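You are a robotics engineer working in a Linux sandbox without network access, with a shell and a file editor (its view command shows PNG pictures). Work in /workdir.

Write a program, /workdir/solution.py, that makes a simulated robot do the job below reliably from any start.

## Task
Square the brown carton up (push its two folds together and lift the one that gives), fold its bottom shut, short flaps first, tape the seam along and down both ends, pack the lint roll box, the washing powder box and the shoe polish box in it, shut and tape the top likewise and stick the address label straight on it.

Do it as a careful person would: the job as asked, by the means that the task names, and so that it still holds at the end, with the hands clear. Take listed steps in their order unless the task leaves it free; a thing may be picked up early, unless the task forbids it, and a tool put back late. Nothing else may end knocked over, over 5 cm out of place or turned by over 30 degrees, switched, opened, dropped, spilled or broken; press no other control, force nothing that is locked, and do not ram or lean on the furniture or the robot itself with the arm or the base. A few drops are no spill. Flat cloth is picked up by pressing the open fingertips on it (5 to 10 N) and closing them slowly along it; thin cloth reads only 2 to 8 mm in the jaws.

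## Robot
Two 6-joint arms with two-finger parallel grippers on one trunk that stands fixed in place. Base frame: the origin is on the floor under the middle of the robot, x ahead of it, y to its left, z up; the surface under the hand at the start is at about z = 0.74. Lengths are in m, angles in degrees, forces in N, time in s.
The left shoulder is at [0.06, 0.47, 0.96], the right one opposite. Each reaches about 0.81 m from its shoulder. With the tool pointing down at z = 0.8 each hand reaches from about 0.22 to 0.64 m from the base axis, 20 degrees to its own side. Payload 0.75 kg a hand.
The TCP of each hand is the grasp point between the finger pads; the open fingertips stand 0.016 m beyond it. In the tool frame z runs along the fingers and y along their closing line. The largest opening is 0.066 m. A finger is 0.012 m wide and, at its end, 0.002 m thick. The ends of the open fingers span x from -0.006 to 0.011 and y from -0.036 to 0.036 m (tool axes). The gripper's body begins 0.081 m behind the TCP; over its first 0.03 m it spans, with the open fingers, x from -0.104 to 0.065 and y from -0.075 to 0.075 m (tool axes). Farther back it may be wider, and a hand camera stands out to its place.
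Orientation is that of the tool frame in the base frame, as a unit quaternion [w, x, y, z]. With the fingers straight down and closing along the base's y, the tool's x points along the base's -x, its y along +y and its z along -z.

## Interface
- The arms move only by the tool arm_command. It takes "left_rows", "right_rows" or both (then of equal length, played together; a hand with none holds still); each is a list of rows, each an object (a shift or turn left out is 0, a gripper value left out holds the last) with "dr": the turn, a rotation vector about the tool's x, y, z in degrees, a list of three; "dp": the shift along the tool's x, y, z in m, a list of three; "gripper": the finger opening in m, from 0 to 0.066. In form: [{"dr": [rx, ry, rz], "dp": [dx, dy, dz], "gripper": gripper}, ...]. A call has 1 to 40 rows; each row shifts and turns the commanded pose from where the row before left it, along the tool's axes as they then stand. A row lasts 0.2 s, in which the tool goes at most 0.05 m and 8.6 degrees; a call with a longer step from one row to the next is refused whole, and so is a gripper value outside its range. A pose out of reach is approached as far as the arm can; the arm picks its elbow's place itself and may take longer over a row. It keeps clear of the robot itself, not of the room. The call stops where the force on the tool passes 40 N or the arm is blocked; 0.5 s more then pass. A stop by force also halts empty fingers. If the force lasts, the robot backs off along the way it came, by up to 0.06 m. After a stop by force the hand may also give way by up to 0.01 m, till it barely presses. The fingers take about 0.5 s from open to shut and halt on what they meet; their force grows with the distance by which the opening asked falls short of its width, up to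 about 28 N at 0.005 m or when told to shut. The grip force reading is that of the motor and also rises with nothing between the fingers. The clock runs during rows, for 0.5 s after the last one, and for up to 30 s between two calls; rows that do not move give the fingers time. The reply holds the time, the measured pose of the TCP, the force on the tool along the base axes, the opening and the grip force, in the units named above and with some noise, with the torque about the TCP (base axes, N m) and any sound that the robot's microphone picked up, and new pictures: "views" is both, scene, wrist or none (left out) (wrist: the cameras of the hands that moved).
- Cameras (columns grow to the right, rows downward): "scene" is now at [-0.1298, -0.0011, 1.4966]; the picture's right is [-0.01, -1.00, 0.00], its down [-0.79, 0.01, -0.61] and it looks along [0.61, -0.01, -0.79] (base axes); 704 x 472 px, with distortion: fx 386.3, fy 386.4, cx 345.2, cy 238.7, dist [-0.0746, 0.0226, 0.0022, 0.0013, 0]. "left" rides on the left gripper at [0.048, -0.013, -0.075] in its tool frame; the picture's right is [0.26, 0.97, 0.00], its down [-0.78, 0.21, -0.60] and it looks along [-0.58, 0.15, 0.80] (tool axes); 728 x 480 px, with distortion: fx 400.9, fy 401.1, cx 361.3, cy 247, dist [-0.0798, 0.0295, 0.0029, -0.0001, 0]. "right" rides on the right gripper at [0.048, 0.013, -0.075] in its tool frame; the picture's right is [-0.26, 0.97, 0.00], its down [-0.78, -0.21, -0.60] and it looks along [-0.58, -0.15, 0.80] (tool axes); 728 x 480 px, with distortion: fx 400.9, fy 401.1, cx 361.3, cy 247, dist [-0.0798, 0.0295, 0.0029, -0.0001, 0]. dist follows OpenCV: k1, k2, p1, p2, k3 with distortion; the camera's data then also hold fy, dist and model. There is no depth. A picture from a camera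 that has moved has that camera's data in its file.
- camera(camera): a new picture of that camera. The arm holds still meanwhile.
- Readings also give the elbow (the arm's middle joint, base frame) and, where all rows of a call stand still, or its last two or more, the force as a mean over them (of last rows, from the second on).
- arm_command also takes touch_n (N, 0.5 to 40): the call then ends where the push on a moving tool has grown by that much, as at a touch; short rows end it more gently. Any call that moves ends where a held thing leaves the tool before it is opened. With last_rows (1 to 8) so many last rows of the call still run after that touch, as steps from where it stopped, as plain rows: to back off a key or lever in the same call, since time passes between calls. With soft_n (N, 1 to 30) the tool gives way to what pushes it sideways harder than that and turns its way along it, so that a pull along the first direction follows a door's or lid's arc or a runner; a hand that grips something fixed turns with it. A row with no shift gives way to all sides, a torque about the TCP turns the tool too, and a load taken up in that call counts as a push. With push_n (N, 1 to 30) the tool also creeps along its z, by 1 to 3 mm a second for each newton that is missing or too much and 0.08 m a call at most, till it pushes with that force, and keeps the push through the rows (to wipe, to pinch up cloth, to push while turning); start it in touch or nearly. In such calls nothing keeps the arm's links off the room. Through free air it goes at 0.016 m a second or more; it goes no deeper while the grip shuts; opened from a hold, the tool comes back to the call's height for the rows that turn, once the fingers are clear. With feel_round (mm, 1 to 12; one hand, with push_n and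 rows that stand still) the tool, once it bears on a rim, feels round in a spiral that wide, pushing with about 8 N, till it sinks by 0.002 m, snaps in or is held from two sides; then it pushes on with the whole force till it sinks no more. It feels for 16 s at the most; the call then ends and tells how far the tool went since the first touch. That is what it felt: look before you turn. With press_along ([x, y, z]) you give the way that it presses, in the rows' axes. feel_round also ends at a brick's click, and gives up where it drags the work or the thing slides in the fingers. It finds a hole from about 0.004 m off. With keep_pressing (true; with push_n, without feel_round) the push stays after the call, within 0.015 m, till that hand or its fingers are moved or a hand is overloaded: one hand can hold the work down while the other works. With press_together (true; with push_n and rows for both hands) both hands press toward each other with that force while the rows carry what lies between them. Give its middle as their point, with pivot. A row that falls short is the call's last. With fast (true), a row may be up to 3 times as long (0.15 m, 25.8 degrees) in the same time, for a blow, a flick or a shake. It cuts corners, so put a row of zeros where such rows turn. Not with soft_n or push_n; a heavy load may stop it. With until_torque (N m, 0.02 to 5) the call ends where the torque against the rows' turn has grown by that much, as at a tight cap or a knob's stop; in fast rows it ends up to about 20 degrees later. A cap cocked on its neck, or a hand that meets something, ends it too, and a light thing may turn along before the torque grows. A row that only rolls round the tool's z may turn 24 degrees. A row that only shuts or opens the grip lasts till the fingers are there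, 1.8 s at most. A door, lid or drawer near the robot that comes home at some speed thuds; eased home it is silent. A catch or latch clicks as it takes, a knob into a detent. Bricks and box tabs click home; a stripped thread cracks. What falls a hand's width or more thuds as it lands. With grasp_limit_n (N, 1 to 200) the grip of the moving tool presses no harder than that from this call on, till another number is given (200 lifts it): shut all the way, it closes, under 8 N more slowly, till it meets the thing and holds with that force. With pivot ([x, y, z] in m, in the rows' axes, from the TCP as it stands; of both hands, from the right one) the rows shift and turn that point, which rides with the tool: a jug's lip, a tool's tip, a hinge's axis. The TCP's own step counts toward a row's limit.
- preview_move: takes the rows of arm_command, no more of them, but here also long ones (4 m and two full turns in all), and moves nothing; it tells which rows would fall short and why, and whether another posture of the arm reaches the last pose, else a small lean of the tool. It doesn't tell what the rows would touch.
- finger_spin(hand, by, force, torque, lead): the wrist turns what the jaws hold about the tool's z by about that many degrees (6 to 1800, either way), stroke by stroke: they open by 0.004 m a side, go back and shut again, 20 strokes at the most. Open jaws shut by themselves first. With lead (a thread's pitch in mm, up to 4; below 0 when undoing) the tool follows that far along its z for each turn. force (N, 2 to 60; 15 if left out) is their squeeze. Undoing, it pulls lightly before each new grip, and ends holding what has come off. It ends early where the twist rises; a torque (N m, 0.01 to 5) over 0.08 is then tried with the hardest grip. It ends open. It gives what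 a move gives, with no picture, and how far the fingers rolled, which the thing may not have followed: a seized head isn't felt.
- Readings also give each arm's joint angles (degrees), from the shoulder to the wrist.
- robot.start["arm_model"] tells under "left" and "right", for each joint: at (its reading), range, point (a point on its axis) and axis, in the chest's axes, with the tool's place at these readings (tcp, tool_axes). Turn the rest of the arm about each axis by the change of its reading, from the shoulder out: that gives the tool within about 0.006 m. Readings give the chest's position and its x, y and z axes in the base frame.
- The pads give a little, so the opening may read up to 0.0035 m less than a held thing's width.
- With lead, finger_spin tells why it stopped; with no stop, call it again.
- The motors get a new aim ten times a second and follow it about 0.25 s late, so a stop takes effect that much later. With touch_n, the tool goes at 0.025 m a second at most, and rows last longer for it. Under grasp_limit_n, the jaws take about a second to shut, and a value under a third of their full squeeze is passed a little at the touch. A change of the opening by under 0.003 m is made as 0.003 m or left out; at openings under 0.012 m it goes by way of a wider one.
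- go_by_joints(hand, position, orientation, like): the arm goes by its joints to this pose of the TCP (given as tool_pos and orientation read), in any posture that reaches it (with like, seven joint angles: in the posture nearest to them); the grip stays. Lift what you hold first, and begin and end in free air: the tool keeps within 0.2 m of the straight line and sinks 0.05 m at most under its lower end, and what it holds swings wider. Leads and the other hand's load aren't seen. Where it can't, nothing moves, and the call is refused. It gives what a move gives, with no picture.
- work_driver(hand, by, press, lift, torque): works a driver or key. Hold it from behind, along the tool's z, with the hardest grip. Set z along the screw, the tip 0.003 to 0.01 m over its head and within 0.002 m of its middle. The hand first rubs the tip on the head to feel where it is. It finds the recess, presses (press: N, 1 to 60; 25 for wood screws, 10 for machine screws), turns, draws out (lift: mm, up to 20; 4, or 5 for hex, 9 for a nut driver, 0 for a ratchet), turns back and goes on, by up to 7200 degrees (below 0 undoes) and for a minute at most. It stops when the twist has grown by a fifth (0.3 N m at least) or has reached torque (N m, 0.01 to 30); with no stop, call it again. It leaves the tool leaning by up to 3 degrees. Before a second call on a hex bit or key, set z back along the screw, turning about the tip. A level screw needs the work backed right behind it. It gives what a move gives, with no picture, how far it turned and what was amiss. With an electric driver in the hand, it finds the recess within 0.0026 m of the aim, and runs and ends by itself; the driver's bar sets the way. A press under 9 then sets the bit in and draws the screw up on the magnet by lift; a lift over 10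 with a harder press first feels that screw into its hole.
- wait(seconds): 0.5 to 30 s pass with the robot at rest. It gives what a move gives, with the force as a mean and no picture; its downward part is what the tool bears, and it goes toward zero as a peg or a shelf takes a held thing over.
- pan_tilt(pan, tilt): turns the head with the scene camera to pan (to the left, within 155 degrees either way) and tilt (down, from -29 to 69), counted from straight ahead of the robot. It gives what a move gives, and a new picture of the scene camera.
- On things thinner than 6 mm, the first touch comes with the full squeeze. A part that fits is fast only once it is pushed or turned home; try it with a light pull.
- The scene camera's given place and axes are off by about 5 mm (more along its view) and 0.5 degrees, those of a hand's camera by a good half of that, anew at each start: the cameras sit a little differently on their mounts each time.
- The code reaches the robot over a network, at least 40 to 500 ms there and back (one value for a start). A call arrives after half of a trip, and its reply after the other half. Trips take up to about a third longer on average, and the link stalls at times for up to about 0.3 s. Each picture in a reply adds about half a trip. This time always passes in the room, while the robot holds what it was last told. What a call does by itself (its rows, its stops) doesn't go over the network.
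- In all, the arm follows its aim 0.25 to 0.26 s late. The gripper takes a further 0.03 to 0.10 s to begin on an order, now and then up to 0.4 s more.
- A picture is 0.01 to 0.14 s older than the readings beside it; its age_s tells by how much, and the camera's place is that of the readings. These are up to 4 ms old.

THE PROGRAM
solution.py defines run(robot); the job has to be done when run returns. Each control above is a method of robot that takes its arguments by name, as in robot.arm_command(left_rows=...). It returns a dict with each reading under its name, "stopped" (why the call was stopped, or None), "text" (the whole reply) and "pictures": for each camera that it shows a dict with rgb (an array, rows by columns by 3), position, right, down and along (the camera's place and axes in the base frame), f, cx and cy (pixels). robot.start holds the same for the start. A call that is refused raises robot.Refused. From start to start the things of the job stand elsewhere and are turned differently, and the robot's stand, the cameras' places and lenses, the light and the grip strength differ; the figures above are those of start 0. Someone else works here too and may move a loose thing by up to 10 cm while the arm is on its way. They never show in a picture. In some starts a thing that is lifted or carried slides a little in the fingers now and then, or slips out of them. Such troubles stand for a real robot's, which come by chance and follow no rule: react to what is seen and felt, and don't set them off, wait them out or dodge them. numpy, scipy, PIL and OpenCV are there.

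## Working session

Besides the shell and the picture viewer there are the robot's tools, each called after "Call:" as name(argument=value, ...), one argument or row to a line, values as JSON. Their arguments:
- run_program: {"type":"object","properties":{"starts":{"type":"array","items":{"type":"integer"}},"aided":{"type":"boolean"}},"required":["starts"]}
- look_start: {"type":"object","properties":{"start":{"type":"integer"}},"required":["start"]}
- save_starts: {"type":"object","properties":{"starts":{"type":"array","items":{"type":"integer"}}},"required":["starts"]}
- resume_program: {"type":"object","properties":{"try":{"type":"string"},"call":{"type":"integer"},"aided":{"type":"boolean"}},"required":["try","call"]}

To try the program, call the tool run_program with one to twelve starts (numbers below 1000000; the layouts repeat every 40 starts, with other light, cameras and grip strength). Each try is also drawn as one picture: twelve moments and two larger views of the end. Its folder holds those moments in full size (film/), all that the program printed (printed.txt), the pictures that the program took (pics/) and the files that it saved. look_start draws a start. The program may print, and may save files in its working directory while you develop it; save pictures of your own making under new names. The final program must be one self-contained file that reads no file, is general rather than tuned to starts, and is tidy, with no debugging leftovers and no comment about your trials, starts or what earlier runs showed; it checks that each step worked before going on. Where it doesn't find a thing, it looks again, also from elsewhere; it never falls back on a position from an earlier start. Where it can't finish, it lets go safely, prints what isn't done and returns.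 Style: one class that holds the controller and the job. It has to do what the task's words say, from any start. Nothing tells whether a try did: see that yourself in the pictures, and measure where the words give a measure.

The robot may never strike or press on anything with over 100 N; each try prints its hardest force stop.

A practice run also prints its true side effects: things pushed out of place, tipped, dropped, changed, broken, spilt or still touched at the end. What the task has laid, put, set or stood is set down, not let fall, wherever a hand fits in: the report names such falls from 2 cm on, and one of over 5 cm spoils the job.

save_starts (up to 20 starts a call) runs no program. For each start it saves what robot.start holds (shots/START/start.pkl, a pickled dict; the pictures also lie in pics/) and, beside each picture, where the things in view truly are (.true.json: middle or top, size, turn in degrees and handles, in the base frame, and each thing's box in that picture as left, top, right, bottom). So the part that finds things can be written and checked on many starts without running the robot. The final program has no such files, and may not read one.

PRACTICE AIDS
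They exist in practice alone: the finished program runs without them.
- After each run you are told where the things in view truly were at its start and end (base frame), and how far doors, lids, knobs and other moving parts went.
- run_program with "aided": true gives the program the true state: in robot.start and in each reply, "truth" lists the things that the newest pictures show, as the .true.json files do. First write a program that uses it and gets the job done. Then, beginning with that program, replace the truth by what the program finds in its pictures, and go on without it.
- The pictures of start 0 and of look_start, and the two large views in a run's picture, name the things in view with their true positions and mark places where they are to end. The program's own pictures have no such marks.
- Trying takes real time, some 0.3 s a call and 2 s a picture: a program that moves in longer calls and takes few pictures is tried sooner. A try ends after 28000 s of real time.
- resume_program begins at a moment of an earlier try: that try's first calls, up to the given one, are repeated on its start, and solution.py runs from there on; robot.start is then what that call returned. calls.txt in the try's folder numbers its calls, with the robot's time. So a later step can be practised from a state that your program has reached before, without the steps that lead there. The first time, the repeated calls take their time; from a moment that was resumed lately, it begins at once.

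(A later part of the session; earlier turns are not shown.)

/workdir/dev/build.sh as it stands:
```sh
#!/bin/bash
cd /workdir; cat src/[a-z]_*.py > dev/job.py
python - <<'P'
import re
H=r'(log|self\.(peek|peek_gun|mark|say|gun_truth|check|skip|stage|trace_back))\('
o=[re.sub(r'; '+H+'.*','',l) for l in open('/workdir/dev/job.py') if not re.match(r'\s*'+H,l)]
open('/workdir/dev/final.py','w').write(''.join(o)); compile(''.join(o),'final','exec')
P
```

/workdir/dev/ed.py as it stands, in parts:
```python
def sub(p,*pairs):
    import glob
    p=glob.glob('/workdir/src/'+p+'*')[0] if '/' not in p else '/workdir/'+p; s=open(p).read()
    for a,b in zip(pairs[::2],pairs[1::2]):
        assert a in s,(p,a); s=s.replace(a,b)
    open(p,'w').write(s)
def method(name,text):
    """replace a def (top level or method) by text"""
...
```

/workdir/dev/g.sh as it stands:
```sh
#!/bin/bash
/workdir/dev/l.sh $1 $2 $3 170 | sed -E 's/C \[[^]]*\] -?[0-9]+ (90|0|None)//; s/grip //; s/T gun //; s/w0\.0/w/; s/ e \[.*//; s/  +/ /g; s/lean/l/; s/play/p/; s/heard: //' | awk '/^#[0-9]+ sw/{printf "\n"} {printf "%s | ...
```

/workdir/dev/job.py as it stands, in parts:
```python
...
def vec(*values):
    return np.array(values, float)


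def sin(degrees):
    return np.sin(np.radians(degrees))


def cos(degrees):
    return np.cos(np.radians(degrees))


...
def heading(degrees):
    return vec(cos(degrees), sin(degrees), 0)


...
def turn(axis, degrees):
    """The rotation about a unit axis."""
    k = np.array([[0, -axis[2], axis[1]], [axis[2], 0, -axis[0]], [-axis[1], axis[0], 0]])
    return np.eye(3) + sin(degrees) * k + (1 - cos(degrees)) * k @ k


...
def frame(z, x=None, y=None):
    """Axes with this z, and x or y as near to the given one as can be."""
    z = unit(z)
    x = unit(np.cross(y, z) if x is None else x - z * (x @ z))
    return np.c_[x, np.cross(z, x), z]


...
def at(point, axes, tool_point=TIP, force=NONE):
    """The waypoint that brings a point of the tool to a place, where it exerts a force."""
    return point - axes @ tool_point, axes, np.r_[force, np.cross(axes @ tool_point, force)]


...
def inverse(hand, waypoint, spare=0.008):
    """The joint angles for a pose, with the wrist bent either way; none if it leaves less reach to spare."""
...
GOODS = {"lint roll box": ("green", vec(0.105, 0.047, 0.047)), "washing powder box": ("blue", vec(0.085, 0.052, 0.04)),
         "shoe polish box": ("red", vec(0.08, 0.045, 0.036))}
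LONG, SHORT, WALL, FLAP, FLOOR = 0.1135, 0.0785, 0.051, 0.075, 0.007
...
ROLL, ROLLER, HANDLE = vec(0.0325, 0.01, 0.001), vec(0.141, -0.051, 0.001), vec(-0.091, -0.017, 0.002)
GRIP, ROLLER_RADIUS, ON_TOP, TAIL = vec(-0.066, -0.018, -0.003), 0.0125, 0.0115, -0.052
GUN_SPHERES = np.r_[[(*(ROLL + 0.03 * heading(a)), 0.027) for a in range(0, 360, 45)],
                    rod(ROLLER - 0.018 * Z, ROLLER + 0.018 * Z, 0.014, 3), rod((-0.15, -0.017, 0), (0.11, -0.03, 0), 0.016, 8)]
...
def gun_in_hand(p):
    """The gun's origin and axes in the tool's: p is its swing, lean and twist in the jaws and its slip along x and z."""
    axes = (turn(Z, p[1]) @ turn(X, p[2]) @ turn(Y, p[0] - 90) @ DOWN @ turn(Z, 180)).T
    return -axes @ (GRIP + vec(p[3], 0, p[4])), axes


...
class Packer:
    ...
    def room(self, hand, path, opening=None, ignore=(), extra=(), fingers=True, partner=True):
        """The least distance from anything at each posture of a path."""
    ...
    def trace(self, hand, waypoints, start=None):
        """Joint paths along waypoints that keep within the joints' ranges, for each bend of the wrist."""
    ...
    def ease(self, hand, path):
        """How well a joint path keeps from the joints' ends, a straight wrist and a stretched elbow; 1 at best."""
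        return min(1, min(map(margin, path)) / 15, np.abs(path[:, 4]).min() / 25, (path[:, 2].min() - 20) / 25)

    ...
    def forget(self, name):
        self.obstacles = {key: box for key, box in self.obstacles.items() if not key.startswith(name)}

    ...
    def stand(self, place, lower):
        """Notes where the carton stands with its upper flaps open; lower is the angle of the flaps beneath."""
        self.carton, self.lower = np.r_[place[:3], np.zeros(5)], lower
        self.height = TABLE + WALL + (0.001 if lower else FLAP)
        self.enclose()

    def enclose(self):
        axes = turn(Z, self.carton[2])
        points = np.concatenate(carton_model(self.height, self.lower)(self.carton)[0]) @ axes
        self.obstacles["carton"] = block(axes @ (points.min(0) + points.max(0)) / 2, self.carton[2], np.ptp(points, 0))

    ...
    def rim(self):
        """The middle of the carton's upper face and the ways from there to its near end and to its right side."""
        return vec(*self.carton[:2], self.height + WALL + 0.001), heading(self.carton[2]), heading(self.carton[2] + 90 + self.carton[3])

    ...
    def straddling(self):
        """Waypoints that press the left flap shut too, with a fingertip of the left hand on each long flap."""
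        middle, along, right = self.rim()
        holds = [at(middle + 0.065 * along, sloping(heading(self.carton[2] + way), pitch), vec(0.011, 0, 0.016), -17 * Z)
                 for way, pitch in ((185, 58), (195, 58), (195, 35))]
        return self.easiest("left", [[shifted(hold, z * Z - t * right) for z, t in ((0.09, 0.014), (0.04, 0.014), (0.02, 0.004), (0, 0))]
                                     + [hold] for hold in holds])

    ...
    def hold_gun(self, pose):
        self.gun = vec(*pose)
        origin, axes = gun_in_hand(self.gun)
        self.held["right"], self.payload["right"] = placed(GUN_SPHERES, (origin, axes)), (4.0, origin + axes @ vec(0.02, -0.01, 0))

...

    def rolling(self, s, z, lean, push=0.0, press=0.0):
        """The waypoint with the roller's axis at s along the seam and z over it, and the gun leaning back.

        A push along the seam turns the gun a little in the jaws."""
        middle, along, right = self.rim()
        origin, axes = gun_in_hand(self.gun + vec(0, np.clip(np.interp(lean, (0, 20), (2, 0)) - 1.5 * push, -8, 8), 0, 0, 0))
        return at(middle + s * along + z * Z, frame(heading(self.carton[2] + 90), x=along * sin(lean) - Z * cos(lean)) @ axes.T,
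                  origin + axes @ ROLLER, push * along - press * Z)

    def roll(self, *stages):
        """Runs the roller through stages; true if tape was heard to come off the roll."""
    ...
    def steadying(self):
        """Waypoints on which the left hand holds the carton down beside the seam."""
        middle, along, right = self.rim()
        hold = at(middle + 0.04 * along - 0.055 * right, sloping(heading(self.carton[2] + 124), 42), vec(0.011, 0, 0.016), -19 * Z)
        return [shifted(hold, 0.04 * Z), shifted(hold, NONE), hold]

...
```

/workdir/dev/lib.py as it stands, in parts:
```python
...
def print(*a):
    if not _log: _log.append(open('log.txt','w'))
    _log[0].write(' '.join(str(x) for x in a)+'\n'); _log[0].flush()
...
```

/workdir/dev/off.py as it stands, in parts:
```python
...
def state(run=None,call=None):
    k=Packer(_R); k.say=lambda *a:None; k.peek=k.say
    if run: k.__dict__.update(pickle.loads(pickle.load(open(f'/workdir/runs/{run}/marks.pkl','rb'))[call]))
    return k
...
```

```bash
cd /workdir && cat src/g_square.py && ls dev
```

```text
    # Squaring the carton up

    def shutting_place(self):
        room = [clearance(self.blocks_of("gun", "label"), [on_table(place, (2 * LONG, 2 * SHORT, 0.1)),
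                                                           on_table(place, (0.36, 0.07, 0.1))]) for place in SHUTTING]
        return SHUTTING[np.minimum(room, 0.035).argmax()]

    def at_folds(self, place, gap=0.0, lift=0.0, angle=0.0, push=0.0):
        """Waypoints with a fingertip at each fold of the carton, which opens by an angle round its flat place."""
        along, fold = heading(place[2]), 0.15 * (Z * sin(angle) + heading(place[2]) * (1 - cos(angle)))
        middle = vec(*place[:2], TABLE + lift) - along * 0.085 * (angle / 90)**2
        thrust = push * unit(FLAT[0] * along - fold)
        return {hand: at(middle - SIDE[hand] * along * (FLAT[0] / 2 + gap) + rise,
                         frame(SIDE[hand] * along * sin(lean) - Z * cos(lean), y=along), FOLD_TIP[hand], SIDE[hand] * thrust)
                for hand, lean, rise in (("left", 10 + 0.35 * angle, (0.002 + 0.0001 * angle) * Z), ("right", 6, fold + 0.008 * Z))}

    def squaring_zones(self, place):
        """The parts of the table that are needed to bring the flat carton to a place, square it there and stand it up."""
        shutting = self.shutting_place()
        return ([blocks("flat", via)[0] for via in np.linspace(self.things["flat"], place, 5)[1:]]
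                + [on_table(place, (0.45, 0.06, 0.1)), on_table((STANDING + shutting) / 2, (0.26, 0.2, 0.1))])

    def squaring_place(self, bother):
        """The place to square the carton at: clear of the gun, the feeder and most boxes, and worth the bother of sliding it."""
        start, fixed, choices = self.things["flat"], self.blocks_of("gun", "label"), []
        least = min(0.008, clearance(fixed, blocks("flat", start)))
        grid = itertools.product(np.arange(0.34, 0.43, 0.02), np.arange(-0.18, 0.03, 0.015), range(78, 126, 6))
        for place in [start, *np.array(list(grid))]:
            zones = self.squaring_zones(place)
            if place[0] > 0.332 and footprint(zones[3])[:, 0].min() > 0.19 and clearance(fixed, zones[3:]) > 0:
                in_the_way = sum(clearance(self.blocks_of(name), zones) < 0.002 for name in GOODS)
                choices.append((in_the_way + max(0, 2 - clearance(fixed, zones[3:]) / 0.01) + abs(place[2] - 100) / 100
                                + max(0, least - clearance(fixed, zones)) / 0.003 + abs(place[1] + 0.08) * 3
                                + bother * (place is not start), tuple(place)))
        for _, place in sorted(choices):
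            stages = [self.at_folds(place, 0.012, 0.012, angle) for angle in (0, 45, 90)]
            if all(self.workable(hand, [stage[hand] for stage in stages], ignore=["flat", *GOODS], opening=FOLD_OPENING[hand])
                   for hand in HANDS) and self.workable("right", self.standing_path(vec(*(place - 0.04 * heading(place[2])), 80))):
                return vec(*place)
        raise Failed("there is no room to square the carton")

    def make_room(self):
        """Clears the boxes away and slides the flat carton to where it can be squared."""
        for bother in (0.4, 0.8, 1.5, 3, 9):
            place, shutting = self.squaring_place(bother), self.shutting_place()
            self.clear(self.squaring_zones(place) + [on_table(place, (0.1, 0.07, 0.1), (0.22, 0)),
                                                     on_table(shutting, (0.26, 0.19, 0.1)), on_table(shutting, (0.38, 0.08, 0.1))])
            if np.all(np.abs(place - self.things["flat"]) < (0.008, 0.008, 3)):
                return
            self.slide("flat", place)
        raise Failed("the flat carton doesn't get to a free place")

    def open_up(self, push):
        """Pushes the folds together and lifts the right one; false if the carton stays flat.

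        Only a push on the upper layer opens it, so the right hand's inner finger rests on top as a depth gauge."""
        before = self.things["flat"]
        for hand in HANDS:
            self.approach(hand, [self.at_folds(before, 0.01, lift, angle)[hand] for lift, angle in ((0.07, 0), (0.01, 0), (0.01, 90))],
                          FOLD_OPENING[hand])
        if not self.refine("flat", "scene", *HANDS) or np.linalg.norm(self.things["flat"][:2] - before[:2]) > 0.012:
            return False
        place = self.things["flat"]
        self.move({hand: [low] for hand, low in self.at_folds(place, 0.008, 0.01).items()})
        self.settle(*HANDS, within=0.0015)
        self.move({hand: [loaded(low, -2 * Z)] for hand, low in self.at_folds(place, 0.008, -0.004).items()}, step=0.005, hold=2)
        lifts = {hand: self.pose(hand)[0][2] - low[0][2] for hand, low in self.at_folds(place).items()}
        lifts["left"] += 0.002
        log("lifts", lifts)

        def fold(stages, down=0.0, step=0.005):
            self.move({hand: [loaded(self.at_folds(place, 0, lifts[hand], *stage)[hand], -down * Z * (hand == "right"))
                              for stage in stages] for hand in HANDS}, step=step, hold=1)

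        fold([(0, 3)], 2)
        fold([(0, push)], 2)
        fold([(6, push), (12, push), (20, 12), (30, 7)])
        view, tube = self.look(), place + heading(place[2]) * 0.066
        opened, flat = (fit([view], tube_model, (*tube, angle), (0.01, 0.01, 3, 3), "card")[1] for angle in (31, 4))
        span = np.linalg.norm(self.point("left", FOLD_TIP["left"]) - self.point("right", FOLD_TIP["right"]))
        log("span", span, opened, flat); self.say()
        if opened < flat:
            fold([(2, 6)])
            self.move({hand: [self.at_folds(place, 0.012, lift)[hand] for lift in (0.005, 0.08)] for hand in HANDS})
            return False
        fold([(angle, 4) for angle in range(40, 91, 10)], step=0.008)
        self.things["tube"] = vec(*(place - heading(place[2]) * 0.01), 90)
        return True

    def tube_stayed(self, within, search=False):
        """Measures the opened carton on its side; false if it isn't seen within that distance of where it was."""
        before = self.things["tube"]
        place, quality = fit_card(self.look(), tube_model, before, (0.02, 0.02, 8, 15), search)
        log("tube", place, quality); self.say()
        stayed = quality > 0.17 and np.all(np.abs(place - before)[:3] < vec(1, 1, 500) * within)
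        if stayed:
            self.things["tube"] = place
        self.obstacles["carton"] = on_table(self.things["tube"], (0.24, 0.25, 0.157))
        return stayed

    def overbend(self, angle):
        """Presses on the opened carton and carries its top past square and back, so that the creases stay square."""
        tube = self.things["tube"]
        along = heading(tube[2])
        axes = frame(along * sin(6) - Z * cos(6), y=along)

        def top(lean, force, inward=0.018):
            return at(vec(*tube[:2], TABLE + 0.005) + along * (inward - 0.097) + 0.152 * (Z * sin(lean) - along * cos(lean)),
                      axes, force=force)

        self.go("right", top(tube[3], -2 * Z, 0), top(tube[3], -8 * Z, 0), step=0.006, angle=3)
        self.go("right", top(tube[3], -8 * Z), grip=0.004, hold=2)
        self.go("left", shifted(self.aim["left"], 0.01 * along + 0.01 * Z), shifted(self.aim["left"], 0.03 * along + 0.1 * Z),
                shifted(self.aim["left"], 0.14 * along + 0.16 * Z))
        self.go("right", *(top(lean, along - 13 * Z) for lean in np.linspace(tube[3], angle, 6)), step=0.008, hold=1)
        self.go("right", *(top(lean, NONE) for lean in np.linspace(angle, 95, 5)), shifted(top(95, NONE), 0.05 * Z), step=0.008)

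    def square_up(self):
        for push in (18, 18, 22, 22, 25):
            self.make_room()
            if self.open_up(push):
                break
            self.rest(*HANDS)
            self.locate("flat", *GOODS)
        else:
            raise Failed("the carton stays flat")
        self.forget("flat")
        self.tube_stayed(0.04)
        self.overbend(128)
        self.rest(*HANDS)
        if not self.tube_stayed(0.2, search=True) or abs(self.things["tube"][3] - 90) > 18:
            raise Failed("the carton doesn't stay square")

    def standing_path(self, tube):
        """The right hand's waypoints that lift the carton by its upper bottom flap and stand it on its top flaps."""
        along, ahead = heading(tube[2]), heading(tube[2] - 90)
        first = vec(*tube[:2], TABLE + 0.003) + 0.153 * (Z * sin(tube[3]) - along * cos(tube[3])) - 0.104 * ahead
        last = vec(*STANDING[:2], 0) + SHORT * heading(STANDING[2] - 100)

        def hold(point, yaw, pitch):
            return at(point, turn(Z, yaw - 90) @ turn(Y, pitch) @ frame(X, x=-Y), NONE)

        path = [hold(first - 0.07 * ahead + 0.03 * Z, tube[2], 35), hold(first, tube[2], 35)]
        for share, pitch, z in ((0.06, 50, 0.23), (0.23, 70, 0.28), (0.5, 88, 0.285), (0.9, 100, 0.26), (1, 98, 0.236),
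                                (1, 92, 0.229), (1, 85, 0.285)):
            point = first + (last - first) * share
            path.append(hold(vec(*point[:2], TABLE + z), tube[2] + (STANDING[2] - tube[2]) * share, pitch))
        return path

    def stand_up(self):
        for _ in range(4):
            self.approach("right", self.standing_path(self.things["tube"]), OPEN)
            if self.tube_stayed(0.015):
                path = self.standing_path(self.things["tube"])
                self.pinch("right", path[:2])
                if self.width("right") > 0.001 and self.go("right", *path[2:-1], step=0.012, angle=4, hold=1):
                    self.set_grip("right", 0.05)
                    self.go("right", path[-1])
                    break
                self.let_go("right", away=0.03 * Z - 0.05 * self.aim["right"][1][:, 2])
            self.rest("right")
            if not self.tube_stayed(0.2, search=True):
                break
        self.stand(STANDING, 0)
        self.carton[3] = -12
        self.find_carton()
__pycache__
ba.py
base0.py
boxes.py
build.sh
cam.py
col.py
col2.py
crop.py
dd.py
dry.py
ed.py
err.py
film.py
final.py
fit.py
fric.py
full.sh
g.sh
har.py
hgrid.py
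job.py
kept.py
kin.py
l.sh
lab.py
lags.py
lay.py
lay2.py
lib.py
logs.sh
mont.py
off.py
pick.py
pics.py
plan40.py
q.py
show.sh
show2.sh
sum.sh
t.sh
t40.py
topview.py
tp.py
x.sh
```

```bash
cd /workdir && cat src/h_flaps.py && cat dev/har.py
```

```text
    # The standing carton. Its sides are the near and far end and the right and left long side.

    def stand(self, place, lower):
        """Notes where the carton stands with its upper flaps open; lower is the angle of the flaps beneath."""
        self.carton, self.lower = np.r_[place[:3], np.zeros(5)], lower
        self.height = TABLE + WALL + (0.001 if lower else FLAP)
        self.enclose()

    def enclose(self):
        axes = turn(Z, self.carton[2])
        points = np.concatenate(carton_model(self.height, self.lower)(self.carton)[0]) @ axes
        self.obstacles["carton"] = block(axes @ (points.min(0) + points.max(0)) / 2, self.carton[2], np.ptp(points, 0))

    def fit_carton(self, view, search=False):
        spread = 0.02, 0.02, 10, 2 if self.lower else 12, 8, 8, 8, 8
        place, quality = fit_card(view, carton_model(self.height, self.lower), self.carton, spread, search)
        return np.r_[place[:4], self.carton[4:]], quality

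    def carton_stayed(self, within=0.012):
        """Measures the carton past the arms; false if it is no longer where it was."""
        place, quality = self.fit_carton(self.look())
        log("stayed", place, quality); self.say()
        stayed = quality > 0.15 and np.all(np.abs(place - self.carton)[:3] < vec(1, 1, 500) * within)
        if stayed:
            self.carton = place
        return stayed

    def find_carton(self):
        """Measures the carton with the arms out of the way, and searches for it if need be."""
        self.rest(*HANDS)
        for view in self.views():
            place, quality = self.fit_carton(view, search=True)
            log("carton", place, quality); self.say()
            if quality > 0.18:
                self.carton = place
                return self.enclose()
        raise Failed("the carton is lost from sight")

    def get_ready(self, plan, *openings):
        """Takes hands to the start of the paths that plan gives, and again if the carton has been moved meanwhile."""
        for _ in range(3):
            for (hand, path), opening in zip(plan().items(), itertools.cycle(openings)):
                self.approach(hand, path, opening)
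            if self.carton_stayed():
                return plan()
            self.find_carton()
        raise Failed("the carton doesn't stay in its place")

    def rim(self):
        """The middle of the carton's upper face and the ways from there to its near end and to its right side."""
        return vec(*self.carton[:2], self.height + WALL + 0.001), heading(self.carton[2]), heading(self.carton[2] + 90 + self.carton[3])

    def together(self, *stages, **options):
        return self.move({hand: [stage[hand] for stage in stages] for hand in HANDS}, **options)

    def at_short_flaps(self, place, lift=0.0):
        """Waypoints that pinch both upright short flaps; the place is the carton's x, y, heading and skew."""
        centre, along = vec(*place[:2], self.height + WALL + 0.05 + lift), heading(place[2])
        normal, right = heading(place[2] + place[3]), heading(place[2] + place[3] + 90)
        return {"left": at(centre + along * (LONG - 0.002) + normal * 0.012, frame(-normal * sin(18) - Z * cos(18), x=right), NONE),
                "right": at(centre - along * (LONG - 0.002), frame(-right * sin(12) - Z * cos(12), x=right), NONE)}

    def pinch(self, hand, path, force=200):
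        self.go(hand, *path)
        self.settle(hand)
        self.set_grip(hand, 0, force)
        log("pinch", self.width(hand))

    def carry_carton(self, goal):
        """Carries the open carton to a goal by its short flaps and sets it square; the right hand keeps its hold."""
        def plan():
            return self.each_hand([self.at_short_flaps(*stage) for stage in ((self.carton, 0.06), (self.carton,), (place,), (place, 0.06))])

        place = vec(*goal, 0 if self.lower else 2)
        for _ in range(3):
            for hand, path in reversed(self.get_ready(plan, 0.05).items()):
                self.pinch(hand, path[:2])
            stages = self.at_short_flaps(self.carton, 0.006), self.at_short_flaps(place, 0.006), self.at_short_flaps(place)
            if min(map(self.width, HANDS)) > 0.001 and self.together(*stages, step=0.008, angle=3, hold=1):
                self.carton[:4] = place; self.peek()
                self.let_go("left", 0.05)
                return self.enclose()
            span = self.point("left") - self.point("right")
            self.carton[:3] = *(self.point("right") + span / 2)[:2], azimuth(span)
            self.enclose()
            for hand in HANDS:
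                self.let_go(hand, 0.05)
            self.find_carton()
        raise Failed("the carton slips from the fingers")

    def on_flap(self, side, angle, radius, offset=0.0, clear=0.0):
        """A point over a flap's outside, at a radius from its hinge; the offset goes to the left side or the near end."""
        middle, along, right = self.rim()
        out = (along, -along, right, -right)[side]
        hinge = middle + (out * (LONG - 0.002) - right * offset - 0.004 * Z if side < 2 else out * (SHORT - 0.002) + along * offset - 0.001 * Z)
        return hinge + radius * (Z * cos(angle) - out * sin(angle)) + clear * (out * cos(angle) + Z * sin(angle))

    def folding(self, flap):
        """Waypoints that fold a flap in. The finger's side bears down on its edge, so the carton doesn't slide."""
        way, offset, end = ((180, 0.01, 62), (-40, 0.04, 85), (-80, -0.01, 88), (130, 0.03, 80))[flap]
        way, start = heading(self.carton[2] + way), np.clip(self.carton[4 + flap], -25, 45)
        path = [at(self.on_flap(flap, angle, FLAP, offset), sloping(way, np.interp(angle, (-25, 0, 20, 60, 88), (-22, 0, 3, 18, 36))),
                   vec(0.014, 0, -0.004), -(3, 4.5)[flap > 1] / sin(max(angle, 35)) * Z) for angle in np.linspace(start, end, 7)]
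        return [shifted(path[0], 0.04 * Z), shifted(path[0], 0.012 * Z), shifted(path[0], NONE), *path]

    def fold(self, hand, flap):
        """Creases a flap, which then springs half way back."""
        self.approach(hand, self.folding(flap), 0)
        self.carton_stayed(0.03)
        path = self.folding(flap)
        self.go(hand, *path[:2])
        self.settle(hand)
        self.go(hand, *path[2:6], step=0.006); self.peek()
        self.go(hand, *path[6:], step=0.006, hold=1); self.peek()
        self.go(hand, *(shifted(path[-k], lift * Z) for k, lift in ((2, -0.005), (3, 0), (4, 0.005), (4, 0.03))), step=0.01); self.peek()
        self.carton[4 + flap] = 27 if flap == NEAR else 42

    def lift_off(self, hand, height=0.07):
        back = -unit(self.aim[hand][1][:, 2] * (1, 1, 0))
        self.go(hand, shifted(self.aim[hand], 0.02 * Z + 0.003 * back), shifted(self.aim[hand], height * Z + 0.03 * back), step=0.012)

    def pressing(self, flap, axes, tip, radius, offset, end, force):
        """Waypoints on which a fingertip presses a creased flap down to an angle."""
        path = [at(self.on_flap(flap, angle, radius, offset, 0.002), axes, tip, -force * np.interp(angle, (50, 90), (0, 1)) * Z)
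                for angle in np.linspace(self.carton[4 + flap], end, 6)]
        return [shifted(path[0], 0.055 * Z), *path]

    def press(self, hand, path):
        """Presses flaps down along a path, and makes sure that they went."""
        if not self.go(hand, *path, step=0.008, hold=1) or self.pose(hand)[0][2] > path[-1][0][2] + 0.018:
            raise Failed("a flap doesn't go down")
        log("press", (self.pose(hand)[0] - path[-1][0]) * 1000)

    def hold_down(self, hand, flap):
        """Keeps the near or the right flap shut with the fingertips."""
        self.carton_stayed(0.03)
        way, pitch, *press = (180, 35, 0.042, 0.03, 100, 6) if flap == NEAR else (-65, 58, 0.05, -0.035, 90, 11)
        path = self.pressing(flap, sloping(heading(self.carton[2] + way), pitch), vec(0.011, 0, 0.016), *press)
        self.go(hand, path[0])
        self.settle(hand)
        self.press(hand, path[1:]); self.peek()
        self.carton[4 + flap] = press[2]

    def crease_far_flap(self):
        """Pinches the far flap against its wall, so that it stays in."""
        def plan():
            middle, along, right = self.rim()
            axes = frame(-right * sin(12) - Z * cos(12), x=right)
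            inner = vec(0.0025, np.sign(axes[:, 1] @ along) * 0.034, 0.015)
            return self.pressing(FAR, axes, inner, 0.05, 0.005, 135, 4) + [at(self.on_flap(FAR, 180, 0.042, 0.005), axes)]

        self.approach("right", plan(), OPEN)
        self.carton_stayed(0.03)
        path = plan()
        self.go("right", path[0])
        self.settle("right")
        self.press("right", path[1:]); self.peek()
        self.set_grip("right", 0, 10); self.peek()
        self.set_grip("right", OPEN)
        self.go("right", *(shifted(waypoint, NONE) for waypoint in path[-2::-1]), step=0.012); self.peek()
        self.carton[4 + FAR] = 98

    def straddling(self):
        """Waypoints that press the left flap shut too, with a fingertip of the left hand on each long flap."""
        middle, along, right = self.rim()
        holds = [at(middle + 0.065 * along, sloping(heading(self.carton[2] + way), pitch), vec(0.011, 0, 0.016), -17 * Z)
                 for way, pitch in ((185, 58), (195, 58), (195, 35))]
        return self.easiest("left", [[shifted(hold, z * Z - t * right) for z, t in ((0.09, 0.014), (0.04, 0.014), (0.02, 0.004), (0, 0))]
                                     + [hold] for hold in holds])

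    def fold_flaps(self):
        """Folds the upper flaps in, the short ones first; the left hand ends holding them shut."""
        self.fold("left", NEAR)
        self.hold_down("left", NEAR)
        self.let_go("right", away=0.055 * Z)
        self.fold("right", FAR)
        self.crease_far_flap(); self.mark("far")
        self.fold("right", RIGHT)
        self.hold_down("right", RIGHT)
        self.lift_off("left", 0.11); self.mark("right")
        self.fold("left", LEFT)
        self.hold_shut()
        self.lift_off("right")

    def hold_shut(self):
        self.approach("left", self.straddling(), OPEN)
        self.carton_stayed(0.03)
        path = self.straddling()
        self.go("left", path[0])
        self.settle("left")
        self.press("left", path[1:]); self.peek()
        self.set_grip("left", 0.045); self.peek()
        self.carton[4:] = 90
        self.enclose()
import sys,pickle,re,glob,traceback,os,time
sys.path.insert(0,'/workdir/dev')
import job
from job import *
np.set_printoptions(precision=3,suppress=True,linewidth=220)
_f=[]
def log(*a):
    if not _f: _f.append(open('log.txt','w'))
    _f[0].write(' '.join(str(x) for x in a)+'\n'); _f[0].flush()
job.log=log; job.print=log
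class Dev(Packer):
    verbose=0; n=0; done=0; until=10; spy=1
    def __init__(s,robot,resume=None):
        s.truth={}; s.lags=[]; s.marks={}; s.kept=[]
        super().__init__(robot)
        if resume:
            s.marks=pickle.load(open(f'/workdir/runs/{resume[0]}/marks.pkl','rb')); st=pickle.loads(s.marks[resume[1]]); s.__dict__.update(st); s.marks={k:v for k,v in s.marks.items() if k<=resume[1]}
            if 'left_tool_pos' in robot.start: assert np.abs(np.subtract(robot.start['right_tool_pos'],s.reading['right_tool_pos'])).max()<.003,'resume mismatch'
    def mark(s,name=''):
        st={k:v for k,v in s.__dict__.items() if k not in ('robot','marks','verbose','lags','kept','until','spy','once')}; st['reading']={k:v for k,v in s.reading.items() if k!='pictures'}
        s.marks[s.n]=pickle.dumps(st); pickle.dump(s.marks,open('marks.pkl','wb')); log(f'== mark {s.n} {name} t={s.reading["time"]:.0f}')
    def call(s,control,**a):
        try: r=super().call(control,**a)
        except s.robot.Refused as e: log('REFUSED',control,e); raise
        s.n+=1
        if r.get('pictures'):
            for t in r.get('truth') or []:
                s.truth[t['name'].replace('brown carton ','')]=t
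                if t['name'].endswith('wall') and 'now' in t and 'left wall' in s.truth: s.truth['left wall']={**s.truth['left wall'],'now':180-t['now'] if 'back' in t['name'] else t['now']}
        x=[l for l in r['text'].split('\n') if l and not re.match(r'(time|left_|right_|chest|head pan|(left|right) joints allow|stops so|picture)',l)]
        x=[l[:150] for l in x if control in ('arm_command','wait') or r['stopped']]
        if control=='arm_command':
            for h in HANDS:
                if h+'_rows' in a: s.lags.append((h,s.aim_joints[h],s.aim_joints[h]-s.joints(h),s.drag[h],s.trim[h],s.aim[h][2]))
        if x or (s.verbose and control=='arm_command'): log(f'#{s.n}',*[s.brief(h) for h in HANDS if h+'_rows' in a],*x)
        return r
    def brief(s,h):
        return f"{h[0]} {s.point(h)} e{((s.aim[h][0]-s.pose(h)[0])*1000).round().astype(int)} F{np.round(s.reading[h+'_force']).astype(int)} w{s.width(h):.3f} q{s.joints(h).round().astype(int)}"
    def shoot(s,camera,head=None):
        v=super().shoot(camera,head); s.kept.append((s.n,{**v,'rgb':cv2.imencode('.png',v['rgb'])[1]},dict(s.truth),dict(s.error),pickle.dumps((s.carton,s.things,s.wood)))); return v
    def say(s,*names):
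        o=[]
        for n,t in s.truth.items():
            if 'now' in t and (n=='left wall' or 'flap' in n and abs(t['now'])>1.5): o.append(''.join(w[0] if i!=1 or w=='wall' else w[0].upper() for i,w in enumerate(n.replace('back','Kback').split()[:2]))+f"={t['now']:.0f}")
            elif n in ('brown carton',)+names: o.append(f"{n.split()[-1]}:{t.get('centre',t.get('top'))} y{t['yaw']:.0f} t{t.get('tilt')}")
        log(f'#{s.n} T',' '.join(sorted(o)))
    def check(s):
        o=[]
        for n,p in s.things.items():
            t=s.truth.get({'gun':'red tape gun','label':'address label','flat':'inside'}.get(n,n))
            if not t or not s.blocks_of(n): continue
            c=vec(*t['top'][:2],0)+turn(Z,t['yaw'])@vec(.075,.045,0) if n=='flat' else t['centre']
            o.append(f"{n[:4]} {(p[0]-c[0])*1000:.0f},{(p[1]-c[1])*1000:.0f},{wrap(p[2]-t['yaw']-90*(n not in('flat','gun')),180):.0f}")
        log('err',*o)
    def gun_truth(s):
        g=s.truth['red tape gun']; p,R,_=s.pose('right'); v=R.T@(np.array(g['centre'])-g['handles'][0]); o=R.T@(np.array(g['centre'])-p)
        sw=np.degrees(np.arctan2(v[0],v[2])); ln=np.degrees(np.arcsin(v[1]/np.linalg.norm(v)))+10.25
        A=gun_in_hand((sw,ln,0,0,0))[1]; rol=p+R@(o+A@ROLLER); c=s.truth['brown carton']; a=heading(c['yaw']+180); a=a*np.sign(a@heading(s.carton[2])); r=np.cross(Z,a)
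        m=np.array(c['centre']); m=m-r*.076*np.sign((m-s.rim()[0])@r); m[2]=s.rim()[0][2]
        log(f'#{s.n} T gun sw {sw:.1f} play {ln:.1f} grip',(-A.T@o-GRIP).round(3),'roller s,t,z',vec((rol-m)@a,(rol-m)@r,(rol-m)[2]),f'lean {np.degrees(np.arcsin((R@A)[:,0]@a)):.0f}','C',m[:2],c['yaw'],c.get('tilt'),f"w{s.width('right')} N{s.reading['right_finger_force']:.0f} F{np.dot(s.reading['right_force'],a):.1f},{s.reading['right_force'][2]:.1f}",'e',((s.aim['right'][0]-p)*1000).round().astype(int))
    def peek_gun(s):
        if s.spy: s.shoot('scene'); s.gun_truth()
    once=0
    def taped(s): return super().taped() or s.once
    def skip(s,l): del l[s.until:]; del l[:s.done]
    def stage(s): s.done+=1; s.mark(f'STAGE{s.done}')
    def trace_back(s): log(' < '.join(f.name for f in traceback.extract_tb(sys.exc_info()[2])[::-1])); s.peek(*GOODS,'address label','red tape gun'); s.mark('FAILED')
    def peek(s,*names,head=None):
        if s.spy: s.shoot('scene',head); s.say(*names)
def go(robot,f,resume=None):
    d=Dev(robot,resume)
    try: f(d)
    except BaseException: log(''.join(traceback.format_exc().splitlines(True)[-7:]))
    pickle.dump(d.kept,open('kept.pkl','wb')); pickle.dump(d.lags,open('lags.pkl','wb'))
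```

```bash
cd /workdir && cat dev/off.py dev/ed.py && cat src/e_look.py
```

```text
from kept import *
job.log=print
class _R: start=pickle.load(open('/workdir/shots/0/start.pkl','rb'))
def state(run=None,call=None):
    k=Packer(_R); k.say=lambda *a:None; k.peek=k.say
    if run: k.__dict__.update(pickle.loads(pickle.load(open(f'/workdir/runs/{run}/marks.pkl','rb'))[call]))
    return k
def why(h,W):
    for q in inverse(h,W[0]):
        o=[]
        for w in W:
            q=nearest(h,w,q)
            if q is None: o.append('far'); break
            o.append(' '.join(f'{x:.0f}' for x in q)+('!' if margin(q)<2 else ''))
        print(' | '.join(o))
def best(k,h,W,**o):
    P=k.trace(h,W)
    if not P: return None
    p=max(P,key=lambda p:k.ease(h,p)); return round(float(k.ease(h,p)),2),round(float(k.room(h,p,**o).min()*1000))
def getview(run,i=-1):
    n,s,t,e,(c,th,w)=load(run)[i]; v=corrected(s,e[s['camera']]); v['colour']=log_colour(v['rgb'])-w[s['camera']]; return v,t,c
def facegap(k,h,w,opening,flaps=None,skip=10):
    c=k.carton.copy()
    if flaps is not None: c[4:]=flaps
    S=placed(np.r_[hand_spheres(opening),k.held[h]][skip:],w); g=[]
    for f in carton_model(k.height,k.lower)(c)[0]:
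        u,v=f[1]-f[0],f[2]-f[1]; g.append(gap_to(S,(f.mean(0),np.c_[unit(u),unit(v),unit(np.cross(u,v))],vec(np.linalg.norm(u)/2,np.linalg.norm(v)/2,.001))))
    return round(min(g)*1000)
def brief(s,h): return f"{h[0]} {s.point(h)} e{((s.aim[h][0]-s.pose(h)[0])*1000).round().astype(int)} F{np.round(s.reading[h+'_force']).astype(int)} M{np.round(s.reading[h+'_moment'],1)} w{s.width(h):.3f} q{s.joints(h).round().astype(int)} dq{(s.aim_joints[h]-s.joints(h)).round(1)}"
def sub(p,*pairs):
    import glob
    p=glob.glob('/workdir/src/'+p+'*')[0] if '/' not in p else '/workdir/'+p; s=open(p).read()
    for a,b in zip(pairs[::2],pairs[1::2]):
        assert a in s,(p,a); s=s.replace(a,b)
    open(p,'w').write(s)
def method(name,text):
    """replace a def (top level or method) by text"""
    import glob,re
    for p in glob.glob('/workdir/src/*.py'):
        s=open(p).read(); m=re.search(r'^( *)def '+name+r'\(',s,re.M)
        if not m or len(m.group(1))>4: continue
        e=re.search(r'\n\n+(?= {0,%d}\S)'%len(m.group(1)),s[m.start():]); end=m.start()+e.start()+1 if e else len(s)
        open(p,'w').write(s[:m.start()]+text.strip('\n')+'\n'+s[end:] if text else s[:m.start()].rstrip('\n')+'\n'+s[end:]); return
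    raise KeyError(name)

    # Looking

    def look(self, camera="scene", head=(0, 55)):
        view = corrected(self.shoot(camera, head if camera == "scene" else None), self.error[camera])
        view["colour"] = log_colour(view["rgb"]) - self.wood[camera]
        return view

    def find_flat(self, view):
        guesses = candidates(view, "card", TABLE + 0.01, FLAT, np.arange(45, 136, 5))
        return best_fit([fit([view], flat_model, guess, (0.02, 0.02, 6), "card") for guess in guesses], 0.12)

    def find_box(self, view, name):
        """A box on the table: its middle and the heading of its long side."""
        (colour, size), fits = GOODS[name], []
        for x, y, _ in candidates(view, colour, TABLE + size[2] / 2, size + 0.01, np.arange(0, 180, 15), 4):
            if clearance([on_table((x, y, 0), (0.01, 0.01, 0.01))], self.blocks_of("gun")) > 0.005:
                rough = [fit([view], box_model(size), (x, y, yaw), (0.012, 0.012, 14), colour, scales=(1, 0.4, 0.15))
                         for yaw in range(0, 180, 20)]
                fits.append(fit([view], box_model(size), best_fit(rough, -1), (0.005, 0.005, 8), colour))
        return best_fit(fits, 0.2)

    def find_label(self, view):
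        fits = []
        for guess in candidates(view, "white", TABLE + LABEL_HEIGHT, LABEL, np.arange(-60, 61, 10), 6):
            place, quality = fit([view], label_model, guess, (0.015, 0.015, 12), "white")
            feeder = np.array([vec(*place[:2], TABLE + LABEL_HEIGHT) + turn(Z, place[2]) @ vec(x, y, 0)
                               for x in (0, 0.03, 0.06) for y in (-0.048, 0.048)])
            if sample(likeness(view, "dark"), project(view, feeder)).mean() > 0.5:
                fits.append((place, quality))
        return best_fit(fits, 0.3)

    def find_gun(self, view):
        hubs = candidates(view, "red", TABLE + 0.053, (0.064, 0.064), [0], 4)
        rough = [fit([view], gun_model, (*(hub - turn(Z, yaw) @ ROLL)[:2], yaw), (0.01, 0.01, 10), "gun", scales=(1, 0.4))
                 for hub in hubs for yaw in range(-45, 61, 15)]
        guess = best_fit(rough, 0.1)
        return None if guess is None else best_fit([fit([view], gun_model, guess, (0.005, 0.005, 4), "gun")], 0.2)

    def blocks_of(self, *names):
        return [box for key, box in self.obstacles.items() if key.startswith(names)]

    def note(self, name, place):
        self.things[name] = place
        self.obstacles.update({f"{name} {k}": box for k, box in enumerate(blocks(name, place))})

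    def forget(self, name):
        self.obstacles = {key: box for key, box in self.obstacles.items() if not key.startswith(name)}

    def views(self):
        """Pictures of the table, from ever more places."""
        yield self.look()
        self.rest(*HANDS)
        for head in ((0, 55), (20, 48), (-20, 48)):
            yield self.look(head=head)
        for hand in HANDS:
            for q in SURVEY[[7, 4, 1]]:
                self.travel(hand, q)
                yield self.look(hand)
            self.rest(hand)

    def locate(self, *names):
        """Finds things on the table afresh."""
        missing = list(names)
        for view in self.views():
            for name in list(missing):
                place = self.find_box(view, name) if name in GOODS else getattr(self, "find_" + name)(view)
                if place is not None and in_sight(view, np.concatenate(MODELS[name][0](place)[0])).mean() > 0.6:
                    self.note(name, place)
                    missing.remove(name)
            if not missing:
                return
        raise Failed("not found: " + ", ".join(missing))

    def refine(self, name, *cameras):
        """Measures a thing from close by; false if it is no longer where it was."""
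        model, colour, least = MODELS[name]
        place, quality = fit([self.look(camera) for camera in cameras], model, self.things[name], (0.012, 0.012, 10), colour)
        log("refine", name, place, place - self.things[name], quality)
        if quality > least:
            self.note(name, place)
        return quality > least
```

```bash
cd /workdir && python - <<'E'
import sys; sys.path.insert(0,'dev')
from ed import *
method('rolling','''
    def rolling(self, s, z, lean, push=0.0, press=0.0):
        """The waypoint with the roller's axis at s along the seam and z over it, and the gun leaning back.

        A push along the seam turns the gun a little in the jaws. Leaning far over the near end, it slews to spare the wrist."""
        middle, along, right = self.rim()
        origin, axes = gun_in_hand(self.gun + vec(0, np.clip(np.interp(lean, (0, 20), (1, 0)) - PLAY * push, -8, 8), 0, 0, 0))
        gun = turn(Z, np.interp(lean, (-60, -45), (SLEW, 0))) @ frame(heading(self.carton[2] + 90), x=along * sin(lean) - Z * cos(lean))
        return at(middle + s * along + z * Z, gun @ axes.T, origin + axes @ ROLLER, push * along - press * Z)
''')
sub('c_',"GUN_SPHERES =","SWING, SLEW, PLAY = 30, 7, 0.8\nGUN_SPHERES =")
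E
dev/build.sh; cd dev; export OMP_NUM_THREADS=1; cat > /tmp/f1.py <<'E'
from off import *
k=state('134_start44',428)
print(k.carton,k.things)
k.forget('gun')
W=LONG+ROLLER_RADIUS
A=[(-0.16,0.03,15),(-0.16,TAIL,18),(-W,TAIL,18,4.8),(-W,0.02,18),(-0.035,ON_TOP,18)]
B=[(0,ON_TOP,4),(0.04,ON_TOP,-13),(0.08,ON_TOP,-33),(0.105,ON_TOP,-45),(0.14,-0.008,-50),(0.14,-0.028,-63),(W,TAIL,-63,-4.8),(W+.05,TAIL,-32),(W+.05,.04,-32),(0,.07,0),(-.17,.04,5)]
for place in [(0.39,-0.14,136),(0.39,-0.14,140),(0.40,-0.14,143),(0.40,-0.11,143),(0.41,-0.11,146),(0.385,-0.08,141.5),(0.41,-0.08,147)]:
  for lower in (0,90):
    k.stand(place,lower); k.carton[4:]=90; k.enclose()
    o=[]
    for sw in (22,26,30,34,38):
        k.hold_gun((sw,0,0,-0.014,0)); k.opening['right']=0.02
        P=k.trace('right',[k.rolling(*s) for s in A+B])
        if not P: o.append(None); continue
        p=max(P,key=lambda p:k.ease('right',p))
        k.aim_joints['left']=k.trace('left',k.straddling())[0][-1]; k.opening['left']=0.045
        pa=k.trace('right',[k.rolling(*s) for s in A],p[0])[0]
        ra=k.room('right',pa,ignore=['carton',*GOODS]).min()
        k.aim_joints['left']=max(k.trace('left',k.steadying()),key=lambda p:k.ease('left',p))[-1]; k.opening['left']=0
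        rb=k.room('right',p[len(pa):],ignore=['carton',*GOODS]).min()
        o.append((round(k.ease('right',p),2),round(ra*1000),round(rb*1000)))
    print(place,lower,o)
E
python /tmp/f1.py 2>&1 || (cp /tmp/f1.py f1.py && python f1.py)
```

```text
Traceback (most recent call last):
  File "/tmp/f1.py", line 1, in <module>
    from off import *
ModuleNotFoundError: No module named 'off'
[  0.389   -0.1477 140.7735  -3.5241  90.      90.      90.      90.    ] {'gun': array([ 0.381 , -0.4408, -0.5415]), 'label': array([ 0.467 ,  0.1391, 19.4023]), 'flat': array([ 0.3391, -0.1338, 83.0019]), 'lint roll box': array([0.3068, 0.1825, 5.3511]), 'washing powder box': array([  0.6018,  -0.1357, 201.1196]), 'shoe polish box': array([ 0.5501, -0.3206, 51.4311]), 'tube': array([ 0.3433, -0.1329, 82.6425, 75.4764])}
(0.39, -0.14, 136) 0 [None, None, None, None, (np.float64(0.6), 75, 17)]
(0.39, -0.14, 136) 90 [None, (np.float64(0.6), 38, 17), (np.float64(0.99), 38, 17), (1, 38, 17), (1, 38, 17)]
(0.39, -0.14, 140) 0 [None, None, None, None, (np.float64(0.68), 75, 5)]
(0.39, -0.14, 140) 90 [None, (np.float64(0.8), 38, 7), (1, 38, 6), (1, 38, 5), (1, 38, 5)]
(0.4, -0.14, 143) 0 [None, None, None, None, None]
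(0.4, -0.14, 143) 90 [None, None, (np.float64(0.47), 38, 6), (np.float64(0.88), 38, 6), (1, 38, 7)]
(0.4, -0.11, 143) 0 [None, None, None, None, None]
(0.4, -0.11, 143) 90 [None, None, None, (np.float64(0.75), 38, 6), (1, 38, 7)]
(0.41, -0.11, 146) 0 [None, None, None, None, None]
(0.41, -0.11, 146) 90 [None, None, None, None, None]
(0.385, -0.08, 141.5) 0 [None, None, None, None, None]
(0.385, -0.08, 141.5) 90 [None, None, None, (np.float64(0.63), 38, -4), (1, 38, -5)]
(0.41, -0.08, 147) 0 [None, None, None, None, None]
(0.41, -0.08, 147) 90 [None, None, None, None, None]
```

```bash
cd /workdir/dev; export OMP_NUM_THREADS=1; cat > f1.py <<'E'
from off import *
k=state('134_start44',428)
k.forget('gun')
W=LONG+ROLLER_RADIUS
A=[(-0.16,0.03,15),(-0.16,TAIL,18),(-W,TAIL,18,4.8),(-W,0.02,18),(-0.035,ON_TOP,18)]
B=[(0,ON_TOP,4),(0.04,ON_TOP,-13),(0.08,ON_TOP,-33),(0.105,ON_TOP,-45),(0.14,-0.008,-50),(0.14,-0.028,-63),(W,TAIL,-63,-4.8),(W+.05,TAIL,-32),(W+.05,.04,-32),(0,.07,0),(-.17,.04,5)]
for place in [(0.39,-0.14,136),(0.40,-0.14,143),(0.385,-0.08,141.5)]:
  for lower in (0,):
    k.stand(place,lower); k.carton[4:]=90; k.enclose()
    for sw in (26,30,34):
        k.hold_gun((sw,0,0,-0.014,0)); k.opening['right']=0.02
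        o=[]
        for s in A+B:
            P=k.trace('right',[k.rolling(*s)])
            o.append(max([round(float(k.ease('right',p)),1) for p in P],default=None))
        print(place,sw,o)
k.stand((0.39,-0.14,138),0)
k.hold_gun((30,0,0,-0.014,0))
for s in A+B:
    print(s,[q.round() for q in inverse('right',k.rolling(*s))])
print(LIMITS)
E
python f1.py
```

```text
(0.39, -0.14, 136) 26 [None, 1.0, 1.0, 0.5, 1.0, 1.0, 1.0, 1.0, 0.6, None, 0.6, 1.0, 0.9, None, 1.0, None]
(0.39, -0.14, 136) 30 [None, 1.0, 1.0, 0.9, 1.0, 1.0, 1.0, 1.0, 1.0, 0.7, 1.0, 1.0, 1.0, None, 1.0, 0.7]
(0.39, -0.14, 136) 34 [0.8, 1.0, 1.0, 1.0, 1.0, 1.0, 1.0, 1.0, 1.0, 1.0, 1.0, 1.0, 1.0, None, 1.0, 1.0]
(0.4, -0.14, 143) 26 [None, None, 0.4, None, 1.0, 1.0, 1.0, 1.0, 1.0, 1.0, 1.0, 1.0, 1.0, None, 0.8, None]
(0.4, -0.14, 143) 30 [None, None, 0.9, None, 1.0, 1.0, 1.0, 1.0, 1.0, 1.0, 1.0, 1.0, 1.0, 0.8, 1.0, None]
(0.4, -0.14, 143) 34 [None, 0.7, 1.0, None, 1.0, 1.0, 1.0, 1.0, 1.0, 1.0, 1.0, 1.0, 1.0, 1.0, 1.0, None]
(0.385, -0.08, 141.5) 26 [None, None, 0.7, None, 1.0, 1.0, 1.0, 0.6, None, None, None, None, None, None, None, None]
(0.385, -0.08, 141.5) 30 [None, 0.7, 1.0, None, 1.0, 1.0, 1.0, 1.0, None, None, None, 0.8, 0.4, None, 0.6, None]
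(0.385, -0.08, 141.5) 34 [None, 1.0, 1.0, 0.4, 1.0, 1.0, 1.0, 1.0, 0.6, None, 0.8, 1.0, 0.9, None, 1.0, None]
(-0.16, 0.03, 15) []
(-0.16, -0.052, 18) [array([  6.,  31.,  51.,  32.,  86., -36.]), array([   6.,   31.,   51., -148.,  -86.,  144.])]
(-0.126, -0.052, 18, 4.8) [array([  8.,  26.,  59.,  35.,  84., -35.]), array([   8.,   26.,   59., -145.,  -84.,  145.])]
(-0.126, 0.02, 18) [array([  9.,  30.,  38.,  32.,  96., -26.]), array([   9.,   30.,   38., -148.,  -96.,  154.])]
(-0.035, 0.0115, 18) [array([ 18.,  14.,  64.,  29.,  83., -24.]), array([  18.,   14.,   64., -151.,  -83.,  156.])]
(0, 0.0115, 4) [array([ 35.,   5.,  71.,   9.,  75., -12.]), array([  35.,    5.,   71., -171.,  -75.,  168.])]
(0.04, 0.0115, -13) [array([ 59.,   5.,  72., -18.,  76.,   8.]), array([  59.,    5.,   72.,  162.,  -76., -172.])]
(0.08, 0.0115, -33) [array([ 82.,  18.,  63., -43.,  88.,  21.]), array([  82.,   18.,   63.,  137.,  -88., -159.])]
(0.105, 0.0115, -45) [array([ 90.,  31.,  51., -54.,  98.,  21.]), array([  90.,   31.,   51.,  126.,  -98., -159.])]
(0.14, -0.008, -50) [array([ 96.,  39.,  45., -57., 101.,  22.]), array([  96.,   39.,   45.,  123., -101., -158.])]
(0.14, -0.028, -63) [array([101.,  44.,  53., -66., 100.,  25.]), array([ 101.,   44.,   53.,  114., -100., -155.])]
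(0.126, -0.052, -63, -4.8) [array([101.,  44.,  61., -68.,  98.,  29.]), array([ 101.,   44.,   61.,  112.,  -98., -151.])]
(0.176, -0.052, -32) [array([ 90.,  30.,  55., -43.,  91.,  31.]), array([  90.,   30.,   55.,  137.,  -91., -149.])]
(0.176, 0.04, -32) []
(0, 0.07, 0) [array([40.,  9., 53.,  3., 87., -8.]), array([  40.,    9.,   53., -177.,  -87.,  172.])]
(-0.17, 0.04, 5) [array([ 13.,  28.,  31.,  20.,  97., -27.]), array([  13.,   28.,   31., -160.,  -97.,  153.])]
[[-175.  175.]
 [-104.   70.]
 [   2.  178.]
 [-175.  175.]
 [-105.  126.]
 [-175.  175.]]
```

```bash
cd /workdir; ls runs | tail -12; for r in 139 140; do d=$(ls runs | grep ^$r); echo $d; dev/g.sh $d 428 470 | head -12; done; cat dev/l.sh; sed -n 1,60p src/a_head.py
```

```text
134_start41
134_start42
134_start44
134_start7
134_start72
134_start79
135_start44
136_start44
137_start44
138_start44
139_start44
140_start44
139_start44

#463 sw 45 p .8 [-.015 -.001 -.008] [-.171 -.004 .037] l 14 w21 N20 F6.0,-8.0 | gun [46 -2.309 -1.019 -.018 -. ] .304 | 
#465 sw 45 p .8 [-.015 -.001 -.008] [-.171 -.004 .037] l 14 w21 N20 F6.0,-8.0 | 
140_start44

#463 sw 45 p .8 [-.014 -.001 -.009] [-.171 -.004 .037] l 14 w21 N20 F6.0,-8.0 | gun [46 -1.641 -.684 -.019 -. ] .304 | 
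#465 sw 45 p .8 [-.014 -.001 -.009] [-.171 -.004 .037] l 14 w21 N20 F6.0,-8.0 | #470 rip | 
#!/bin/bash
# l.sh RUN from to : compact log between call numbers
cd /workdir; r=$(ls -d runs/$1* | head -1); awk -v a=${2:-0} -v b=${3:-9999} '/^#[0-9]+/{n=substr($1,2)+0} /^== mark/{n=$3+0} n>=a&&n<=b' $r/log.txt | cut -c1-${4:-230} | grep -v '^stayed\|^(' | sed -E 's/ [lrfK]B=(89|9[0-4])//g; s/ lw=(89|90|91)//; s/  */ /g; s/np.float64//g; s/([0-9]\.[0-9]{3})[0-9]+/\1/g; s/([0-9]{2})\.[0-9]+/\1/g; s/\b0\./\./g; s/, / /g; s/\[ /[/g; s/ t(None|\.0|90)//g; s/carton:/C/; s/ .792\]/]/; s/ r \[.*heard/ heard/; s/roller s,t,z//; s/ q\[[^]]*\]//; s/( rip)+/ rip/; s/( 90\.){4}//; s/( \.){4}//' | awk '{k=$0; sub(/^#[0-9]+ /,"",k); if(k!=p)print; p=k}'
"""Erects, packs, tapes and labels a carton with two soft six-joint arms and three cameras."""
import contextlib
import itertools

import cv2
import numpy as np
from scipy import optimize, sparse
import scipy.sparse.linalg
from scipy.spatial.transform import Rotation

X, Y, Z = np.eye(3)
NONE = np.zeros(3)
HANDS = ("left", "right")
SIDE = {"left": -1, "right": 1}
OTHER = {"left": "right", "right": "left"}
TABLE = 0.742
PLATFORM = np.array([[-0.4, -0.7, 0.833], [0.19, -0.7, 0.833], [0.19, 0.7, 0.833], [-0.4, 0.7, 0.833]])

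# The joints: range, stiffness (N m a degree), lag by friction (degrees) and sag under the arm's weight (degrees a N m).
LIMITS = np.array([[-175, 175], [-104, 70], [2, 178], [-175, 175], [-105, 126], [-175, 175]], float)
STIFFNESS = np.array([1.25, 4.6, 4.0, 1.0, 1.6, 0.2])
FRICTION = np.array([0.15, 0.66, 0.42, 0.18, 0.24, 0.19])
SAG = np.array([0.0, 0.13, 0.115, 0.95, 0.45, 1.0])
UPPER_ARM, FOREARM, WRIST = np.array([0.06, 0.0, 0.3]), 0.3, 0.1998
OPEN = 0.066
DOWN = np.diag([-1.0, 1.0, -1.0])
TIP = np.array([0.0025, 0.0, 0.015])
FOLD_TIP = {"left": np.array([0.0025, -0.002, 0.016]), "right": np.array([0.0025, -0.016, 0.016])}
FOLD_OPENING = {"left": 0.0, "right": 0.032}
REST = np.array([-10.0, -20.0, 105.0, 0.0, 85.0, 0.0])
SURVEY = np.array([[-7, 30, 63, 29, 110, -61], [58, 24, 70, -51, 63, -114], [79, -45, 154, -102, 31, -116],
                   [78, -18, 119, 153, -79, -157], [42, 35, 37, 11, 71, 128], [-40, -40, 145, 75, 90, 70],
                   [-29, -28, 150, -129, -88, 126], [40, -10, 105, 0, 85, 10]], float)


class Failed(Exception):
    """A step of the job could not be done."""


def vec(*values):
    return np.array(values, float)


def sin(degrees):
    return np.sin(np.radians(degrees))


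def cos(degrees):
    return np.cos(np.radians(degrees))


def unit(v):
    return np.asarray(v, float) / np.linalg.norm(v)


def wrap(degrees, period=360):
    return (degrees + period / 2) % period - period / 2


def heading(degrees):
```

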